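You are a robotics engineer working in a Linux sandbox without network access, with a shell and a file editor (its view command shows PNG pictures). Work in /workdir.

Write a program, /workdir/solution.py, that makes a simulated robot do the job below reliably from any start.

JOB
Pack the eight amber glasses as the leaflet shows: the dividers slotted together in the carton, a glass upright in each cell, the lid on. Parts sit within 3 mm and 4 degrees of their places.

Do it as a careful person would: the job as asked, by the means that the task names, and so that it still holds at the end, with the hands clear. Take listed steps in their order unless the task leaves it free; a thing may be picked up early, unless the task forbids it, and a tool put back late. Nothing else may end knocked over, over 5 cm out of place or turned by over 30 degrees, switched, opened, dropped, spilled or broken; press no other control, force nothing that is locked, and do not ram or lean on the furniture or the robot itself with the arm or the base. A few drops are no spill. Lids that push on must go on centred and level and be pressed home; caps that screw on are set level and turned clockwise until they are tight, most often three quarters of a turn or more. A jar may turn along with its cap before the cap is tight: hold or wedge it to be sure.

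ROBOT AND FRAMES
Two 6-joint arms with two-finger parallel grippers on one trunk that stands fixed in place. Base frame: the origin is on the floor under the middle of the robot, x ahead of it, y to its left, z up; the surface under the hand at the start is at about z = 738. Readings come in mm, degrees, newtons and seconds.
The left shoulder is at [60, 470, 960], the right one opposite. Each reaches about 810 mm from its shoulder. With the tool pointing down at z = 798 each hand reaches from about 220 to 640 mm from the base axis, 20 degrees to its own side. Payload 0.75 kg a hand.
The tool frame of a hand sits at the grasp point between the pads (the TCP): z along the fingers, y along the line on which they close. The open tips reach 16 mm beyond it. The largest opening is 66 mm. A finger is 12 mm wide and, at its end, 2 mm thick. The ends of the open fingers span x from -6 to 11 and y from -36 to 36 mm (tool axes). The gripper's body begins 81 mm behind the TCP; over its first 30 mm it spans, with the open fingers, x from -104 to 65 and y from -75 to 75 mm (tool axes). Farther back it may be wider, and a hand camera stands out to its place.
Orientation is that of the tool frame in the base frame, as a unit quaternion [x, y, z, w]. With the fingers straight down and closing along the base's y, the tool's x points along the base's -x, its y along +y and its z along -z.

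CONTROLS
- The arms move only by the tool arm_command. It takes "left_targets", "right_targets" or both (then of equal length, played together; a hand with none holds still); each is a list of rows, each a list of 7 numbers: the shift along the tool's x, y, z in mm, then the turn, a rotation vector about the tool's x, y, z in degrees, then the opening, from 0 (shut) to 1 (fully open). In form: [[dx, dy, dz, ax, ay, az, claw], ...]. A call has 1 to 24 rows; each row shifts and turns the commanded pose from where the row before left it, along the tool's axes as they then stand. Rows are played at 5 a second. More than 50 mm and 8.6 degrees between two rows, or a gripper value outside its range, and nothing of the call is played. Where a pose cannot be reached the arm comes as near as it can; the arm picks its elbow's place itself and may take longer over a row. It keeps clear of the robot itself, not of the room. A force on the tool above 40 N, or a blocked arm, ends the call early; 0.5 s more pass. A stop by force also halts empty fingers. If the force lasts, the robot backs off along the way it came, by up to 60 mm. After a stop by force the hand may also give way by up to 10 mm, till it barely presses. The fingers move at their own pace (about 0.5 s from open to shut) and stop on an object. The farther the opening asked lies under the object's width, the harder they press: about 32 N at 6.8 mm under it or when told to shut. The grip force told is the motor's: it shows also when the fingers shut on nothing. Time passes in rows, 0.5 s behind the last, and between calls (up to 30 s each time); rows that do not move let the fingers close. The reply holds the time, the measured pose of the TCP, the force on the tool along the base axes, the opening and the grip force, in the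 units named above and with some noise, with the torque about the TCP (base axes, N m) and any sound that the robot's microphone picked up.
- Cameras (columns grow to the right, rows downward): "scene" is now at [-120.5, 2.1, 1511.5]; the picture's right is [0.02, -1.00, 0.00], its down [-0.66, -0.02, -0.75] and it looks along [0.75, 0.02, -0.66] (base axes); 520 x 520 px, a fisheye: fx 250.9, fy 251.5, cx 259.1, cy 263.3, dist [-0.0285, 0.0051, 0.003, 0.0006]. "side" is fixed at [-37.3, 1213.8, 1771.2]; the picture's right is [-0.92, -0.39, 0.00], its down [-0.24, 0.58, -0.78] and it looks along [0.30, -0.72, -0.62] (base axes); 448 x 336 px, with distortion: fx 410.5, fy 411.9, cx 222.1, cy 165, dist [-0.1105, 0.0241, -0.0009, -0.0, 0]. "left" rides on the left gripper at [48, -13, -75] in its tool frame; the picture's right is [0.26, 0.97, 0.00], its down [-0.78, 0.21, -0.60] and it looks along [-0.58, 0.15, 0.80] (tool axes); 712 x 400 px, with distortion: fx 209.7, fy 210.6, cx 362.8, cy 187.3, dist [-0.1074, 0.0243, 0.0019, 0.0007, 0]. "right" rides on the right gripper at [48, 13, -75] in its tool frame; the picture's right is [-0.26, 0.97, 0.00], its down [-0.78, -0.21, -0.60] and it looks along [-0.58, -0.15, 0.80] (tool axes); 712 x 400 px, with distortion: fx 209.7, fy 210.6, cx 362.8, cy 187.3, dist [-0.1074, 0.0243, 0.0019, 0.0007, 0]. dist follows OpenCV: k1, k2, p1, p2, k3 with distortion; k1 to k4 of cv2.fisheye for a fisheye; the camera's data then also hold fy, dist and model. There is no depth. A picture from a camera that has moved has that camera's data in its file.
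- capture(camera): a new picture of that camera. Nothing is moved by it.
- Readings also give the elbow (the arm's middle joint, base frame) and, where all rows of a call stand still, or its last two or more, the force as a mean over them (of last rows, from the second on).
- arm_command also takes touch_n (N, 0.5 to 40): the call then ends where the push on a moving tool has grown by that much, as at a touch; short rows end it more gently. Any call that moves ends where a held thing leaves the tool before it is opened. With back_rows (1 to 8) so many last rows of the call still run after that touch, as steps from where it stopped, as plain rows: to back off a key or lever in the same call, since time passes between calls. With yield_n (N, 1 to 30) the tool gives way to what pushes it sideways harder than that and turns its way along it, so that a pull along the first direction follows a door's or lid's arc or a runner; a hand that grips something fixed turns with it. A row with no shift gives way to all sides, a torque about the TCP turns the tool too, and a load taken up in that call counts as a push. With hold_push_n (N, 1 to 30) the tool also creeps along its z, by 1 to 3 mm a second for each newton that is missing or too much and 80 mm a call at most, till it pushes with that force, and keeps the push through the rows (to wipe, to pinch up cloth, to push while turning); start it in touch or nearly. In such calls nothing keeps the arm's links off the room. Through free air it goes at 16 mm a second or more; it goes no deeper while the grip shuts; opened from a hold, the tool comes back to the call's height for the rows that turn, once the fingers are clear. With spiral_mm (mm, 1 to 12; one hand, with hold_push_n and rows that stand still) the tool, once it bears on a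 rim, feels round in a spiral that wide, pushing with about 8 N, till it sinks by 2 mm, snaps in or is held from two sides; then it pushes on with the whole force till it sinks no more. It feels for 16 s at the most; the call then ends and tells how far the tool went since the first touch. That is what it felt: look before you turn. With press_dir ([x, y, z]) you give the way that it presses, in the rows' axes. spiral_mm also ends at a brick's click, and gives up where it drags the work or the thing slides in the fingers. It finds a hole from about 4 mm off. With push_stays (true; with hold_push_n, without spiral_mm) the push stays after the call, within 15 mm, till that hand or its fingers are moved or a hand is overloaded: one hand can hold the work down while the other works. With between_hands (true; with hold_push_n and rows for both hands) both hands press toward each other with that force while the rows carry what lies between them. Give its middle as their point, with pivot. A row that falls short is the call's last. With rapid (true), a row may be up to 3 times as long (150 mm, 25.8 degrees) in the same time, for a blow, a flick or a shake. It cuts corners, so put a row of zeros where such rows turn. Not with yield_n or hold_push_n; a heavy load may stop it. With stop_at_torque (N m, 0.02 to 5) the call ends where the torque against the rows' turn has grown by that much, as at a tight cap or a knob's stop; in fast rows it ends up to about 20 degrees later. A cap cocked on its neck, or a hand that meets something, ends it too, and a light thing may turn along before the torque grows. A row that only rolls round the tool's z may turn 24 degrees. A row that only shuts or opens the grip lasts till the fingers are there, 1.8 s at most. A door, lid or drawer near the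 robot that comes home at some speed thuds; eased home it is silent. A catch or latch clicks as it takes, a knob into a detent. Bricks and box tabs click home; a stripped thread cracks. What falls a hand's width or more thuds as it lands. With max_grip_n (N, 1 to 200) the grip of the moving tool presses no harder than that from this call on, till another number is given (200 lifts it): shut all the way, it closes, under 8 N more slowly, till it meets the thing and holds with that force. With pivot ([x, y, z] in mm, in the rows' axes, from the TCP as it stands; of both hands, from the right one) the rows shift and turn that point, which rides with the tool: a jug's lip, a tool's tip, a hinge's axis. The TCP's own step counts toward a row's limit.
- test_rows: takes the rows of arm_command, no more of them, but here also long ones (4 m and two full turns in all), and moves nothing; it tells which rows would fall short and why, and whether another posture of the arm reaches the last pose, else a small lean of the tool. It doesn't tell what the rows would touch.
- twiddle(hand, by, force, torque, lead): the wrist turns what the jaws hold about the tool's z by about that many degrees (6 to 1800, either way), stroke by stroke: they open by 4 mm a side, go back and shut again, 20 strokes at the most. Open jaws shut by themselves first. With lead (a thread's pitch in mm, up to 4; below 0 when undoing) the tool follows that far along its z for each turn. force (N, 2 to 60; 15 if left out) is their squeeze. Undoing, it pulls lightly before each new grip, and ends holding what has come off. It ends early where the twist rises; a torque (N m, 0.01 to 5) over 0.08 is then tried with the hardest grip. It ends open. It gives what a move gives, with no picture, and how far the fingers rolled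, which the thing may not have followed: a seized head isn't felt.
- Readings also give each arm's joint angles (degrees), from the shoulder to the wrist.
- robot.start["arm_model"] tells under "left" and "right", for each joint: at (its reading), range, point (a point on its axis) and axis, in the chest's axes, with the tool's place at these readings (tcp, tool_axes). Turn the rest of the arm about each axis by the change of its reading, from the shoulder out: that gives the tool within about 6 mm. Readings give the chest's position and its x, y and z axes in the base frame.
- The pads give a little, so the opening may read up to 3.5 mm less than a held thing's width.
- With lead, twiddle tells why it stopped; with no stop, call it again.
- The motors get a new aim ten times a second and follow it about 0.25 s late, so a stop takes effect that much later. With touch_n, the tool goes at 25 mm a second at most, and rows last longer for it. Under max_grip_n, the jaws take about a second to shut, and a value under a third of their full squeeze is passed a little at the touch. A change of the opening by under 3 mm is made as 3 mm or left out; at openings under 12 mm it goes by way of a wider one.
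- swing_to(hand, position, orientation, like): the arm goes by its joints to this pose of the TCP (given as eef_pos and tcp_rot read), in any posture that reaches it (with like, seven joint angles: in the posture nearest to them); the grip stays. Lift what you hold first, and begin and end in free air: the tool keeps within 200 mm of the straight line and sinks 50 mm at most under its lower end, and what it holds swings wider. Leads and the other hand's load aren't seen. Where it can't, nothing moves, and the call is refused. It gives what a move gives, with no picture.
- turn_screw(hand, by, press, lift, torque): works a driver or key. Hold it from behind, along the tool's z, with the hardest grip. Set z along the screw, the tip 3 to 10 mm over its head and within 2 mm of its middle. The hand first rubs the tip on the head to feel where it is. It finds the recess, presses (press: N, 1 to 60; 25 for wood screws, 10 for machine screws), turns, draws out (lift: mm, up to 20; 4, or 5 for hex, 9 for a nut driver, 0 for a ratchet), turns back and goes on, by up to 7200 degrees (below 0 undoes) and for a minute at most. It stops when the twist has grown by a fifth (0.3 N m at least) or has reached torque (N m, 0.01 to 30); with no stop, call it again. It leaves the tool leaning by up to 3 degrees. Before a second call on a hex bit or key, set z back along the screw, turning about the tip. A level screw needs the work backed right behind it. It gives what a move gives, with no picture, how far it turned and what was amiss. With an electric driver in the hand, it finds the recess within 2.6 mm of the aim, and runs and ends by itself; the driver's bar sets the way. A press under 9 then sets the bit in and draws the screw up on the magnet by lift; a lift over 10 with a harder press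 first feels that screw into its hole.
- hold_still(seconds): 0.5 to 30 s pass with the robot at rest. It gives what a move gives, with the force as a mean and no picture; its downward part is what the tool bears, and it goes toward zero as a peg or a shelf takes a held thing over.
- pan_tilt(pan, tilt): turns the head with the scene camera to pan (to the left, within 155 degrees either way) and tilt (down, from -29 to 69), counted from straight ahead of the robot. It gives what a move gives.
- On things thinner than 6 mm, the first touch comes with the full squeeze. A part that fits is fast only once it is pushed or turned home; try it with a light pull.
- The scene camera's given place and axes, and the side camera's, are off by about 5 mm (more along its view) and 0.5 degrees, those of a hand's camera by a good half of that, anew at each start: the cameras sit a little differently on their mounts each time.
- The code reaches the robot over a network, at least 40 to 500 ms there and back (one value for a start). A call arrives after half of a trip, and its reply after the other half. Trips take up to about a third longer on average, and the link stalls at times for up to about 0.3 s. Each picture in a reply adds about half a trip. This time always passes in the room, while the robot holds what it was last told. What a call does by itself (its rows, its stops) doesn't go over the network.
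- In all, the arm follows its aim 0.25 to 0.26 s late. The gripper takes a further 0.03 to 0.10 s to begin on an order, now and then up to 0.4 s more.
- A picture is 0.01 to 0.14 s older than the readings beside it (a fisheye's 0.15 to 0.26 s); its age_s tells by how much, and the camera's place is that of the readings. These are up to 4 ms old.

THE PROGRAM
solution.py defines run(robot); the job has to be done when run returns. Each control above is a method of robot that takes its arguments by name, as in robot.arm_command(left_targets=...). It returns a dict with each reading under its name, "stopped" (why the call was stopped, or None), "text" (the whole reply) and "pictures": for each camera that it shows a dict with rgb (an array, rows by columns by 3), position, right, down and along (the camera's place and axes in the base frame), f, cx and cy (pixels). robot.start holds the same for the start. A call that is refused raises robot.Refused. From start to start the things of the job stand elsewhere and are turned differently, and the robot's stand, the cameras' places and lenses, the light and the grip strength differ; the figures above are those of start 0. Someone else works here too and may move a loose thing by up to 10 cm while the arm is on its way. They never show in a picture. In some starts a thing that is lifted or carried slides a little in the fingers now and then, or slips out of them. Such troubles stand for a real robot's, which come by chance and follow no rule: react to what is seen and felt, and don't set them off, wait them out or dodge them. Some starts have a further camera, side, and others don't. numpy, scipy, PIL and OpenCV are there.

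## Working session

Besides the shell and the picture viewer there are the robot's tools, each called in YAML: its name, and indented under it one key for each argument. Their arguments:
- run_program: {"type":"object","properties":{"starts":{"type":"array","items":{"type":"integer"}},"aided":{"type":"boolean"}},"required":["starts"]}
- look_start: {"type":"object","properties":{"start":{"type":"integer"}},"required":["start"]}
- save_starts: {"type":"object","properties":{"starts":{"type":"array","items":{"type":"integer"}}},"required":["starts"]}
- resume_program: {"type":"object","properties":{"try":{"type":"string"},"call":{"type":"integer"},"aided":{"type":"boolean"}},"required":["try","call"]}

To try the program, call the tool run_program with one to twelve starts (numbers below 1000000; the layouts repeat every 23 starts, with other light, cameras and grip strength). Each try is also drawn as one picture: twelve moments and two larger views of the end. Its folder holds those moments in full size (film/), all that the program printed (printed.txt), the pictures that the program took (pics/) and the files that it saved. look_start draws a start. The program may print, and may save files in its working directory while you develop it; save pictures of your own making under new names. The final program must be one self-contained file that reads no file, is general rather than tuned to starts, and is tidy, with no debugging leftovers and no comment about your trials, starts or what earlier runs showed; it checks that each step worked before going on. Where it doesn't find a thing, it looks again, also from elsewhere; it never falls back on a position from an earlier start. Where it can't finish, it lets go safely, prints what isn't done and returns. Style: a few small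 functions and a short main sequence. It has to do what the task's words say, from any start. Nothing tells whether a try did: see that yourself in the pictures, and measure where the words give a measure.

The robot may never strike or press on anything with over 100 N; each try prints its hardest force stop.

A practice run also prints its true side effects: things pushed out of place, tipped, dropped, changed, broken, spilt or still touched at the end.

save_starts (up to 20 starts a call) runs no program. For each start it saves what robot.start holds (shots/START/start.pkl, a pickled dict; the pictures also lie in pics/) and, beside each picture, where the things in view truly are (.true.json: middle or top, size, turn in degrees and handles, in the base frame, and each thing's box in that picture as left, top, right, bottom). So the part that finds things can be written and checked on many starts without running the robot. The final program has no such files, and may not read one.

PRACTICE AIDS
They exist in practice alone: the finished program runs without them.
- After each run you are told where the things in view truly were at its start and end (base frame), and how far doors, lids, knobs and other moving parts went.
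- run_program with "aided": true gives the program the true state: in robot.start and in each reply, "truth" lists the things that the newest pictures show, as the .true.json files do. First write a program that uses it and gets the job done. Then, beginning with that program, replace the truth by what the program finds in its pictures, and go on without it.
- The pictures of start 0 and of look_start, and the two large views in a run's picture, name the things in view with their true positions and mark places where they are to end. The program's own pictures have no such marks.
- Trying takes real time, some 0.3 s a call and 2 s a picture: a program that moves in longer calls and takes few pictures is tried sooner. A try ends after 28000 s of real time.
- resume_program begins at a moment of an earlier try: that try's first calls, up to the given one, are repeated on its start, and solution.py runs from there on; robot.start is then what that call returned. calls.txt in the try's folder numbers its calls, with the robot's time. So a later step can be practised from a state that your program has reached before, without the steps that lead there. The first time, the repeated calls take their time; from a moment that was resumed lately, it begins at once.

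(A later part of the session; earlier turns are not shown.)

run_program:
  starts: [209,211,214,217]
  aided: true

```text
start 209: the program ran to its end; ended at 12 s after 6 calls; force stops 0; side effects: none; picture: runs/022_start209/film.png
truly, at the start (base frame, mm): glassware carton middle [382.0, -92.0, 770.0], turned -3.0 degrees; long divider middle [498.0, -323.0, 774.0], turned -2.0 degrees; short divider middle [502.0, -227.0, 774.0], turned -2.0 degrees; short divider middle [500.0, -259.0, 774.0], turned -2.0 degrees; short divider middle [499.0, -291.0, 774.0], turned -2.0 degrees; amber glass middle [604.0, 301.0, 780.0], turned -55.0 degrees; amber glass middle [619.0, -76.0, 780.0], turned -179.0 degrees; amber glass middle [364.0, 395.0, 780.0], turned 148.0 degrees; amber glass middle [363.0, 252.0, 780.0], turned -138.0 degrees; amber glass middle [650.0, 215.0, 780.0], turned -85.0 degrees; amber glass middle [545.0, 68.0, 780.0], turned -156.0 degrees; amber glass middle [287.0, 88.0, 780.0], turned 105.0 degrees; amber glass middle [521.0, 258.0, 780.0], turned -25.0 degrees; carton lid middle [553.0, -520.0, 785.0], turned -48.0 degrees; slotted block middle [500.0, -275.0, 751.0], turned -2.0 degrees; arrow block middle [457.0, 453.0, 769.0], turned -90.0 degrees
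truly, at the end (base frame, mm): glassware carton middle [382.0, -92.0, 770.0], turned -3.0 degrees; long divider middle [498.0, -323.0, 774.0], turned -2.0 degrees; short divider middle [502.0, -227.0, 774.0], turned -2.0 degrees; short divider middle [500.0, -259.0, 774.0], turned -2.0 degrees; short divider middle [499.0, -291.0, 774.0], turned -2.0 degrees; amber glass middle [604.0, 301.0, 780.0], turned -55.0 degrees; amber glass middle [619.0, -76.0, 780.0], turned -179.0 degrees; amber glass middle [364.0, 395.0, 780.0], turned 148.0 degrees; amber glass middle [363.0, 252.0, 780.0], turned -138.0 degrees; amber glass middle [650.0, 215.0, 780.0], turned -85.0 degrees; amber glass middle [545.0, 68.0, 780.0], turned -156.0 degrees; amber glass middle [287.0, 88.0, 780.0], turned 105.0 degrees; amber glass middle [521.0, 258.0, 780.0], turned -25.0 degrees; carton lid middle [553.0, -520.0, 785.0], turned -48.0 degrees; arrow block middle [457.0, 453.0, 769.0], turned -90.0 degrees; letter f block middle [463.0, 533.0, 769.0], turned -97.0 degrees
Traceback (most recent call last):
  File "solution.py", line 7, in run
    try: x.run(r)
         ~~~~~^^^
  File "/workdir/x3.py", line 12, in run
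    b=Bench(robot);recover(b);b.review();inspect(b);rng=np.random.default_rng(1)
                              ~~~~~~~~^^
  File "/workdir/core.py", line 901, in review
    self.locate(thing, view, fallen=not first)
    ~~~~~~~~~~~^^^^^^^^^^^^^^^^^^^^^^^^^^^^^^^
  File "/workdir/core.py", line 885, in locate
    for member in found * members:
                  ~~~~~~^~~~~~~~~
TypeError: can't multiply sequence by non-int of type 'numpy.bool'

start 211: the program ran to its end; ended at 11 s after 6 calls; force stops 0; side effects: none; picture: runs/022_start211/film.png
truly, at the start (base frame, mm): glassware carton middle [494.0, 40.0, 762.0], turned -84.0 degrees; long divider middle [526.0, -219.0, 766.0], turned 7.0 degrees; short divider middle [514.0, -124.0, 766.0], turned 7.0 degrees; short divider middle [518.0, -156.0, 766.0], turned 7.0 degrees; short divider middle [522.0, -187.0, 766.0], turned 7.0 degrees; amber glass middle [314.0, 296.0, 772.0], turned 63.0 degrees; amber glass middle [491.0, 232.0, 772.0], turned -10.0 degrees; amber glass middle [615.0, 430.0, 772.0], turned 128.0 degrees; amber glass middle [624.0, 172.0, 772.0], turned 174.0 degrees; amber glass middle [292.0, 45.0, 772.0], turned -80.0 degrees; amber glass middle [343.0, 449.0, 772.0], turned -117.0 degrees; amber glass middle [605.0, 334.0, 772.0], turned 22.0 degrees; amber glass middle [615.0, 65.0, 772.0], turned -93.0 degrees; carton lid middle [606.0, -359.0, 777.0], turned 32.0 degrees; slotted block middle [520.0, -172.0, 743.0], turned 7.0 degrees
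truly, at the end (base frame, mm): glassware carton middle [494.0, 40.0, 762.0], turned -84.0 degrees; long divider middle [526.0, -219.0, 766.0], turned 7.0 degrees; short divider middle [514.0, -124.0, 766.0], turned 7.0 degrees; short divider middle [518.0, -156.0, 766.0], turned 7.0 degrees; short divider middle [522.0, -187.0, 766.0], turned 7.0 degrees; amber glass middle [314.0, 296.0, 772.0], turned 63.0 degrees; amber glass middle [491.0, 232.0, 772.0], turned -10.0 degrees; amber glass middle [615.0, 430.0, 772.0], turned 128.0 degrees; amber glass middle [624.0, 172.0, 772.0], turned 174.0 degrees; amber glass middle [292.0, 45.0, 772.0], turned -80.0 degrees; amber glass middle [343.0, 449.0, 772.0], turned -117.0 degrees; amber glass middle [605.0, 334.0, 772.0], turned 22.0 degrees; amber glass middle [615.0, 65.0, 772.0], turned -93.0 degrees; carton lid middle [606.0, -359.0, 777.0], turned 32.0 degrees; arrow block middle [389.0, 532.0, 761.0], turned -79.0 degrees; letter f block middle [380.0, 611.0, 761.0], turned -87.0 degrees
Traceback (most recent call last):
  File "solution.py", line 7, in run
    try: x.run(r)
         ~~~~~^^^
  File "/workdir/x3.py", line 12, in run
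    b=Bench(robot);recover(b);b.review();inspect(b);rng=np.random.default_rng(1)
                              ~~~~~~~~^^
  File "/workdir/core.py", line 901, in review
    self.locate(thing, view, fallen=not first)
    ~~~~~~~~~~~^^^^^^^^^^^^^^^^^^^^^^^^^^^^^^^
  File "/workdir/core.py", line 885, in locate
    for member in found * members:
                  ~~~~~~^~~~~~~~~
TypeError: can't multiply sequence by non-int of type 'numpy.bool'

start 214: the program ran to its end; ended at 12 s after 6 calls; force stops 0; side effects: none; picture: runs/022_start214/film.png
truly, at the start (base frame, mm): glassware carton middle [380.0, -138.0, 779.0], turned 101.0 degrees; long divider middle [603.0, -229.0, 783.0], turned 33.0 degrees; short divider middle [552.0, -148.0, 783.0], turned 33.0 degrees; short divider middle [569.0, -175.0, 783.0], turned 33.0 degrees; short divider middle [586.0, -202.0, 783.0], turned 33.0 degrees; amber glass middle [512.0, 309.0, 789.0], turned -158.0 degrees; amber glass middle [493.0, 157.0, 789.0], turned 71.0 degrees; amber glass middle [535.0, 235.0, 789.0], turned 83.0 degrees; amber glass middle [275.0, 217.0, 789.0], turned 149.0 degrees; amber glass middle [577.0, 164.0, 789.0], turned -90.0 degrees; amber glass middle [442.0, 61.0, 789.0], turned -59.0 degrees; amber glass middle [675.0, 250.0, 789.0], turned 81.0 degrees; amber glass middle [559.0, -8.0, 789.0], turned -5.0 degrees; carton lid middle [476.0, -450.0, 794.0], turned 9.0 degrees; slotted block middle [577.0, -188.0, 760.0], turned 33.0 degrees
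truly, at the end (base frame, mm): glassware carton middle [380.0, -138.0, 779.0], turned 101.0 degrees; long divider middle [603.0, -229.0, 783.0], turned 33.0 degrees; short divider middle [552.0, -148.0, 783.0], turned 33.0 degrees; short divider middle [569.0, -175.0, 783.0], turned 33.0 degrees; short divider middle [586.0, -202.0, 783.0], turned 33.0 degrees; amber glass middle [512.0, 309.0, 789.0], turned -158.0 degrees; amber glass middle [493.0, 157.0, 789.0], turned 71.0 degrees; amber glass middle [535.0, 235.0, 789.0], turned 83.0 degrees; amber glass middle [275.0, 217.0, 789.0], turned 149.0 degrees; amber glass middle [577.0, 164.0, 789.0], turned -90.0 degrees; amber glass middle [442.0, 61.0, 789.0], turned -59.0 degrees; amber glass middle [675.0, 250.0, 789.0], turned 81.0 degrees; amber glass middle [559.0, -8.0, 789.0], turned -5.0 degrees; carton lid middle [476.0, -450.0, 794.0], turned 9.0 degrees; arrow block middle [391.0, 502.0, 778.0], turned -81.0 degrees; letter f block middle [385.0, 582.0, 778.0], turned -89.0 degrees
Traceback (most recent call last):
  File "solution.py", line 7, in run
    try: x.run(r)
         ~~~~~^^^
  File "/workdir/x3.py", line 12, in run
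    b=Bench(robot);recover(b);b.review();inspect(b);rng=np.random.default_rng(1)
                              ~~~~~~~~^^
  File "/workdir/core.py", line 901, in review
    self.locate(thing, view, fallen=not first)
    ~~~~~~~~~~~^^^^^^^^^^^^^^^^^^^^^^^^^^^^^^^
  File "/workdir/core.py", line 885, in locate
    for member in found * members:
                  ~~~~~~^~~~~~~~~
TypeError: can't multiply sequence by non-int of type 'numpy.bool'

start 217: the program ran to its end; ended at 11 s after 6 calls; force stops 0; side effects: none; picture: runs/022_start217/film.png
truly, at the start (base frame, mm): glassware carton middle [431.0, -88.0, 771.0], turned -8.0 degrees; long divider middle [525.0, -335.0, 775.0], turned 4.0 degrees; short divider middle [519.0, -239.0, 775.0], turned 4.0 degrees; short divider middle [521.0, -271.0, 775.0], turned 4.0 degrees; short divider middle [523.0, -303.0, 775.0], turned 4.0 degrees; amber glass middle [638.0, 45.0, 781.0], turned -18.0 degrees; amber glass middle [567.0, 139.0, 781.0], turned -140.0 degrees; amber glass middle [467.0, 160.0, 781.0], turned -82.0 degrees; amber glass middle [493.0, 84.0, 781.0], turned 128.0 degrees; amber glass middle [583.0, 239.0, 781.0], turned 19.0 degrees; amber glass middle [655.0, 166.0, 781.0], turned 133.0 degrees; amber glass middle [644.0, -95.0, 781.0], turned 95.0 degrees; amber glass middle [406.0, 313.0, 781.0], turned -14.0 degrees; carton lid middle [619.0, -504.0, 786.0], turned -158.0 degrees; slotted block middle [522.0, -287.0, 752.0], turned 4.0 degrees
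truly, at the end (base frame, mm): glassware carton middle [431.0, -88.0, 771.0], turned -8.0 degrees; long divider middle [525.0, -335.0, 775.0], turned 4.0 degrees; short divider middle [519.0, -239.0, 775.0], turned 4.0 degrees; short divider middle [521.0, -271.0, 775.0], turned 4.0 degrees; short divider middle [523.0, -303.0, 775.0], turned 4.0 degrees; amber glass middle [638.0, 45.0, 781.0], turned -18.0 degrees; amber glass middle [567.0, 139.0, 781.0], turned -140.0 degrees; amber glass middle [467.0, 160.0, 781.0], turned -82.0 degrees; amber glass middle [493.0, 84.0, 781.0], turned 128.0 degrees; amber glass middle [583.0, 239.0, 781.0], turned 19.0 degrees; amber glass middle [655.0, 166.0, 781.0], turned 133.0 degrees; amber glass middle [644.0, -95.0, 781.0], turned 95.0 degrees; amber glass middle [406.0, 313.0, 781.0], turned -14.0 degrees; carton lid middle [619.0, -504.0, 786.0], turned -158.0 degrees; arrow block middle [477.0, 426.0, 770.0], turned -85.0 degrees; letter f block middle [476.0, 506.0, 770.0], turned -92.0 degrees
Traceback (most recent call last):
  File "solution.py", line 7, in run
    try: x.run(r)
         ~~~~~^^^
  File "/workdir/x3.py", line 12, in run
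    b=Bench(robot);recover(b);b.review();inspect(b);rng=np.random.default_rng(1)
                              ~~~~~~~~^^
  File "/workdir/core.py", line 901, in review
    self.locate(thing, view, fallen=not first)
    ~~~~~~~~~~~^^^^^^^^^^^^^^^^^^^^^^^^^^^^^^^
  File "/workdir/core.py", line 885, in locate
    for member in found * members:
                  ~~~~~~^~~~~~~~~
TypeError: can't multiply sequence by non-int of type 'numpy.bool'
```

```bash
cd /workdir && ls && wc -l src/*.py && cat which && cat solution.py && cat x3.py
```

```text
__pycache__
bak
build.py
casesA.pkl
casesB.pkl
core.py
core_old.py
dev.py
dry.py
e1.py
e2.py
e3.py
e4.py
ed.py
ev.sh
exact.py
f2.pkl
f5.pkl
fit0.py
kin.py
lg.sh
mont.py
ov.py
pics
runs
sh.py
shots
sm.sh
solution.py
sq
src
start0
t1.py
t10.py
t11.py
t12.py
t13.py
t14.py
t15.py
t16.py
t17.py
t18.py
t19.py
t2.py
t20.py
t21.py
t22.py
t23.py
t24.py
t25.py
t26.py
t27.py
t28.py
t29.py
t3.py
t30.py
t31.py
t32.py
t4.py
t5.py
t6.py
t7.py
t8.py
t9.py
v
vis.py
which
x1.py
x2.py
x3.py
  100 src/a_geometry.py
  160 src/b_shapes.py
   74 src/c_belief.py
  224 src/d_view.py
  184 src/e_arm.py
  188 src/f_bench.py
  132 src/g_plan.py
  143 src/h_handle.py
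  135 src/i_job.py
 1340 total
x3
import sys,importlib,traceback; sys.path.insert(0,'/workdir')
def run(robot):
    for m in('core','dev','x1','x2','x3'): sys.modules.pop(m,None)
    import core,dev
    x=importlib.import_module(open('/workdir/which').read().strip())
    r=dev.Rec(robot,core)
    try: x.run(r)
    except Exception: print(traceback.format_exc()[-600:]);log(traceback.format_exc())
    r.close()
"""Practice: lets glasses fall and stands them up again."""
from core import *
import dev
def true(b,g):
    m=apply(g.pose(),GLASS.middle);t=min((t for t in dev.S.rec.truth if t['name']=='amber glass'),key=lambda t:norm(t['centre']-m));return f"{(t['centre']-m).round()} tilt {t.get('tilt')} vs {lean(g.pose())/DEG:.0f}"
def stand(b):
    L=[g for g in b.glasses if g.known() and (lying(g) or g in b.in_hand())]
    if L:
        log('LYING',true(b,L[0]));move_part(b,plan_set_down(b,L));log('AFTER',true(b,L[0]))
    return not L
def run(robot):
    b=Bench(robot);recover(b);b.review();inspect(b);rng=np.random.default_rng(1)
    for k in range(7):
        try:
            G=[g for g in b.glasses if g.known() and not lying(g)];g=G[rng.integers(len(G))];c=next(plan_set_down(b,[g]),None)
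            if not c: continue
            recover(b);take(b,c);c.arm.move(b.aloft(c.arm.tool.pose()),step=15)
            obs=b.obstacles(g)[:,:2];P=[p for p in rng.uniform([300,-250],[660,380],(300,2)) if norm(obs-p,axis=1).min()>70]
            d=next(plan_carries(b,g,b.table,[flat(*p) for p in P]),c);b.travel(c.arm,b.aloft(d.goal(0)));T=c.arm.tool.pose()
            log('DROP',g.pose()[:2,3]);c.arm.opening=66;c.arm.move(pose([*rng.normal(size=2)*25,0])@T@twist([0,0,0,0,.2,0]),step=30)
            recover(b);see_through(b,stand)
        except Trouble as e:
            log('GAVE UP',e);withdraw(b)
            for g in b.glasses:
                if g.lost or lying(g): b.glasses=[h for h in b.glasses if h is not g];b.things=[h for h in b.things if not h.lost]
```

```bash
cd /workdir && cat src/a*.py src/b*.py src/c*.py
```

```text
"""Packs eight glasses as the leaflet shows: long divider, short dividers, two rows of glasses, lid.

The edges of the known parts are matched in every picture. One Kalman filter keeps the places of
the parts together with the errors of the arms and cameras, so each look also calibrates the robot.
Lengths are in mm, angles in radians, poses are 4 x 4 matrices.
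"""
import itertools
from collections import namedtuple
from contextlib import suppress

import cv2
import numpy as np
from scipy.linalg import block_diag, eigh
from scipy.ndimage import gaussian_filter1d
from scipy.spatial import ConvexHull
from scipy.spatial.transform import Rotation

# ---------------------------------------------------------------- geometry

DEG = np.pi / 180
DOWN = np.diag([-1.0, 1.0, -1.0])
norm = np.linalg.norm


def rot(vector):
    return cv2.Rodrigues(np.array(vector, float))[0]


def rot_y(angle):
    return rot([0, angle, 0])


def rot_z(angle):
    return rot([0, 0, angle])


def rotvec(R):
    return Rotation.from_matrix(R).as_rotvec()


def pose(place=(0, 0, 0), R=None):
    T = np.eye(4)
    T[:3, 3] = place
    if R is not None:
        T[:3, :3] = R
    return T


def flat(x, y, yaw=0.0, z=0.0):
    return pose([x, y, z], rot_z(yaw))


def inv(T):
    return pose(-T[:3, 3] @ T[:3, :3], T[:3, :3].T)


def apply(T, points):
    return np.asarray(points) @ T[:3, :3].T + T[:3, 3]


def twist(six):
    return pose(six[:3], rot(six[3:]))


def untwist(T):
    return np.r_[T[:3, 3], rotvec(T[:3, :3])]


def between(a, b, step):
    """Poses on the straight way from a to b; a degree counts as 6 mm."""
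    change = untwist(inv(a) @ b)
    count = int(max(norm(change[:3]), 6 * norm(change[3:]) / DEG) / step) + 1
    return [a @ twist(change * i / count) for i in range(1, count)] + [b]


def raised(T, height):
    return pose([0, 0, height]) @ T


def wrap(angle, period=2 * np.pi):
    return (angle + period / 2) % period - period / 2


def bearing(vector):
    return np.arctan2(vector[1], vector[0])


def lean(T):
    return np.arccos(np.clip(T[2, 2], -1, 1))


def grid(xs, ys, z=0.0):
    return np.array(list(itertools.product(xs, ys, [z])), float)


def spread(shift, degrees, about=pose()):
    """The root of the covariance of a pose that varies along and about some axes."""
    axes = about[:3, :3]
    moves = np.block([[axes, np.cross(about[:3, 3], axes.T).T], [0 * axes, axes]])
    return moves * np.r_[np.ones(3) * shift, np.ones(3) * degrees * DEG]
# ---------------------------------------------------------------- shapes

BACK, TOP, WALL, AMBER, ROBOT = range(5)        # what a line of sight can end on
FLOOR, RIM, LEDGE = 4.0, 60.0, 26.7             # heights in the carton
GLASS_HEIGHT, GLASS_FOOT, GLASS_RIM = 80.0, 18.7, 21.5
DIVIDER_HEIGHT, PITCH = 52.0, 60.0
LID_HEIGHT, HANDLE_TOP = 64.0, 89.3


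def corners(a, b, z, x=0, y=0):
    return [(x + a, y + b, z), (x - a, y + b, z), (x - a, y - b, z), (x + a, y - b, z)]


def box(a, b, low, high, x=0, y=0):
    return corners(a, b, low, x, y) + corners(a, b, high, x, y)


def loop(points):
    return list(zip(points, points[1:] + points[:1]))


def box_lines(a, b, low, high):
    under, over = corners(a, b, low), corners(a, b, high)
    return loop(under) + loop(over) + list(zip(under, over))


def plate(profile, half):
    return [(x, y, z) for y in (half, -half) for x, z in profile]


def plate_lines(profile, half):
    points, n = plate(profile, half), len(profile)
    return loop(points[:n]) + loop(points[n:]) + list(zip(points[:n], points[n:]))


def circle(radius, z, angles):
    return np.c_[radius * np.cos(angles), radius * np.sin(angles), np.full(len(angles), z)]


def along(lines, step):
    """Points and directions at even steps along line segments."""
    points, directions = [np.zeros((0, 3))], [np.zeros((0, 3))]
    for a, b in np.array(lines, float):
        n = max(1, round(norm(b - a) / step))
        points.append(a + np.outer((np.arange(n) + 0.5) / n, b - a))
        directions.append(np.tile((b - a) / norm(b - a), (n, 1)))
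    return np.vstack(points), np.vstack(directions)


class Shape:
    """A union of convex solids, and the edges of it that show in a picture."""

    def __init__(self, solids, lines=(), tones=None, step=3.0):
        self.solids = [np.array(solid, float) for solid in solids]
        self.planes = [np.unique(ConvexHull(s).equations.round(4), axis=0) for s in self.solids]
        self.tones = tones or [WALL] * len(solids)
        self.lines, self.step = np.reshape(lines, (-1, 2, 3)), step
        self.points, self.directions = along(lines, step)
        self.vertices = np.vstack(self.solids)
        self.middle = (self.vertices.min(0) + self.vertices.max(0)) / 2
        self.radius = norm(self.vertices - self.middle, axis=1).max()

    def edges(self, eye):
        return self.points, self.directions

    def samples(self, outward):
        """A few edge points of the shape, grown or shrunk by so much."""
        points = self.points[np.linspace(0, len(self.points) - 1, 64).astype(int)]
        return self.middle + (points - self.middle) * np.maximum(0, 1 + 2 * outward / np.ptp(self.vertices, axis=0))

    def distance(self, points):
        return np.min([(points @ p[:, :3].T + p[:, 3]).max(-1) for p in self.planes], axis=0)

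    def cast(self, eye, rays):
        """For each solid: how far along each ray it is met, the normal there, and its tone."""
        for planes, tone in zip(self.planes, self.tones):
            rate = rays @ planes[:, :3].T + 1e-9
            t = -(planes[:, :3] @ eye + planes[:, 3] + 0.15) / rate
            enter = np.where(rate < 0, t, -np.inf)
            first, last = enter.max(1), np.where(rate > 0, t, np.inf).min(1)
            yield np.where((first < last) & (first > 0), first, np.inf), planes[enter.argmax(1), :3], tone


class Tumbler(Shape):
    """A glass: its outline depends on where it is seen from."""

    def __init__(self):
        rings = self.rings(np.arange(12) * 30 * DEG)
        super().__init__([np.vstack(rings)], list(zip(*rings)), [AMBER], step=2.0)

    def edges(self, eye):
        angles = np.arange(60) * 6 * DEG
        radius = GLASS_FOOT + (GLASS_RIM - GLASS_FOOT) * eye[2] / GLASS_HEIGHT
        half = np.arccos(min(1.0, radius / (norm(eye[:2]) + 1e-6)))
        sides = bearing(eye) + np.array([-half, half] if half else [])
        points, directions = along(list(zip(*self.rings(sides))), self.step)
        return np.vstack([*self.rings(angles), points]), np.vstack(2 * [circle(1, 0, angles + 90 * DEG)] + [directions])

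    @staticmethod
    def rings(angles):
        return circle(GLASS_FOOT, 0, angles), circle(GLASS_RIM, GLASS_HEIGHT, angles)


def carton_shape():
    inner, neck, band, bevel = (118.4, 58.4), (122.4, 62.4), (127.1, 67.1), 58.2
    solids = [box(*band, 0, FLOOR)]
    for rings in ([(inner, 0), (inner, bevel), (np.add(inner, 2), RIM), (neck, bevel), (neck, 0)],
                  [(inner, 0), (inner, LEDGE), (band, LEDGE), (band, 0)]):
        sides = zip(*[loop(corners(*size, z)) for size, z in rings])
        solids += [np.reshape(side, (-1, 3)) for side in sides]
    return Shape(solids, box_lines(*band, 0, LEDGE) + box_lines(*neck, LEDGE, bevel)
                 + loop(corners(*inner, bevel)) + loop(corners(*inner, FLOOR)))


def divider_shape(half, slots, open_up):
    def level(depth):
        return DIVIDER_HEIGHT - depth if open_up else depth

    mouth, bevel, root, corner, back = (level(depth) for depth in (0, 3.5, 26.5, 49, DIVIDER_HEIGHT))
    tabs, left = [], [(-half, root), (-half, mouth)]
    for x in slots:
        tabs.append(left + [(x - 5.5, mouth), (x - 2.6, bevel), (x - 2.6, root)])
        left = [(x + 2.6, root), (x + 2.6, bevel), (x + 5.5, mouth)]
    tabs.append(left + [(half, mouth), (half, root)])
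    spine = [(half, corner), (half - 3, back), (3 - half, back), (-half, corner)]
    solids = tabs + [spine + [(-half, root), (half, root)]]
    return Shape([plate(s, 2.05) for s in solids], plate_lines(sum(tabs, []) + spine, 2.05), step=2.0)


def lid_shape():
    bar = box(32, 8.6, HANDLE_TOP - 8, HANDLE_TOP)
    legs = [plate([(32 * s, HANDLE_TOP), (28 * s, HANDLE_TOP - 8), (38 * s, LID_HEIGHT), (47 * s, LID_HEIGHT)], 8.6)
            for s in (1, -1)]
    return Shape([box(127.2, 67.4, 0, LID_HEIGHT), bar, *legs],
                 box_lines(127.2, 67.4, 0, LID_HEIGHT) + loop(corners(28, 8.6, HANDLE_TOP))[::2],
                 [WALL, BACK, BACK, BACK])


def finger_shape(side):
    tip = [(8.2, 0.5, 16.2), (-1.3, 0.3, 15.9), (8.3, 2.1, 16.2), (-1.3, 2, 15.9)]
    knee = [(19.8, 5.4, -39), (19.6, 23.2, -36.6), (-19, 23.2, -36.6), (-24.6, 6.7, -50.3)]
    heel = [(x, y, z) for x, z in ((27, -46), (26, -56), (-25, -58)) for y in (7, 26)]
    solids = [tip + knee, knee + heel, box(20, 11, -85, -58, 0, 19)]
    lines = np.array([(tip[0], tip[1]), (tip[1], knee[3]), (tip[2], knee[1])])
    return Shape([np.array(s) * [1, side, 1] for s in solids], lines * [1, side, 1], [ROBOT] * 3, step=1.0)


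def group_shape(*members):
    return Shape([apply(T, solid) for shape, T in members for solid in shape.solids],
                 np.vstack([apply(T, shape.lines) for shape, T in members]))


def robot_shape(*solids):
    return Shape(solids, tones=[ROBOT] * len(solids))


CARTON, LID, GLASS = carton_shape(), lid_shape(), Tumbler()
LONG, SHORT = divider_shape(117.4, (-PITCH, 0, PITCH), True), divider_shape(57.5, (0,), False)
BLOCK = Shape([box(40, 64, 0, 22)], box_lines(40, 64, 0, 22))
RACKED = [(shape, flat(0, y, z=8)) for shape, y in ((LONG, -48), (SHORT, -16), (SHORT, 16), (SHORT, 48))]
# ---------------------------------------------------------------- what is known


class Belief:
    """Mean and covariance of the small corrections to all frames."""

    def __init__(self):
        self.x, self.P, self.frames = np.zeros(0), np.zeros((0, 0)), []

    def add(self, frame, sigma):
        self.frames.append(frame)
        self.x = np.r_[self.x, np.zeros(len(sigma))]
        self.P = block_diag(self.P, sigma @ sigma.T)
        return np.arange(len(self.x) - len(sigma), len(self.x))

    def relation(self, a, b):
        """The pose of frame b in frame a, and its derivative by the corrections, in b's axes."""
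        seen = b.seen_from(a)
        back, slope = inv(seen), np.zeros((6, len(self.x)))
        for frame in set(a.chain()) ^ set(b.chain()):
            for i in frame.index:
                self.x[i] += 1e-3
                slope[:, i] = untwist(back @ b.seen_from(a)) / 1e-3
                self.x[i] -= 1e-3
        return seen, slope

    def fuse(self, a, b, measured, information):
        """Takes in a measurement of the pose of b in a."""
        before = self.x.copy()
        for _ in range(2):
            seen, G = self.relation(a, b)
            gain = self.P @ G.T @ np.linalg.solve(np.eye(6) + information @ G @ self.P @ G.T, information)
            self.x = before + gain @ (untwist(inv(seen) @ measured) + G @ (self.x - before))
        self.P = self.P - gain @ G @ self.P
        self.P = (self.P + self.P.T) / 2


class Frame:
    """A part, link or camera: a pose on its parent, known to within a spread."""

    def __init__(self, belief, parent, anchor, sigma=np.zeros((0, 0)), shape=None):
        self.belief, self.parent, self.anchor, self.shape = belief, parent, anchor, shape
        self.index, self.lost = belief.add(self, sigma), False

    def local(self):
        return self.anchor @ twist(self.belief.x[self.index]) if len(self.index) else self.anchor

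    def pose(self):
        return self.parent.pose() @ self.local() if self.parent else self.local()

    def seen_from(self, other):
        return inv(other.pose()) @ self.pose()

    def chain(self):
        return [self] + (self.parent.chain() if self.parent else [])

    def known(self):
        return not any(frame.lost for frame in self.chain())

    def contents(self):
        return [frame for frame in self.belief.frames if frame.parent is self and not frame.lost]

    def loosen(self, sigma, keep=1.0):
        """Allows for a move of this size that nobody saw."""
        i, belief = self.index, self.belief
        belief.x[i] *= keep
        belief.P[i] *= keep
        belief.P[:, i] *= keep
        belief.P[np.ix_(i, i)] += sigma @ sigma.T

    def attach(self, parent, sigma, anchor=None):
        self.anchor = self.seen_from(parent) if anchor is None else anchor
        self.parent, self.lost = parent, False
        self.loosen(sigma, keep=0.0)
```

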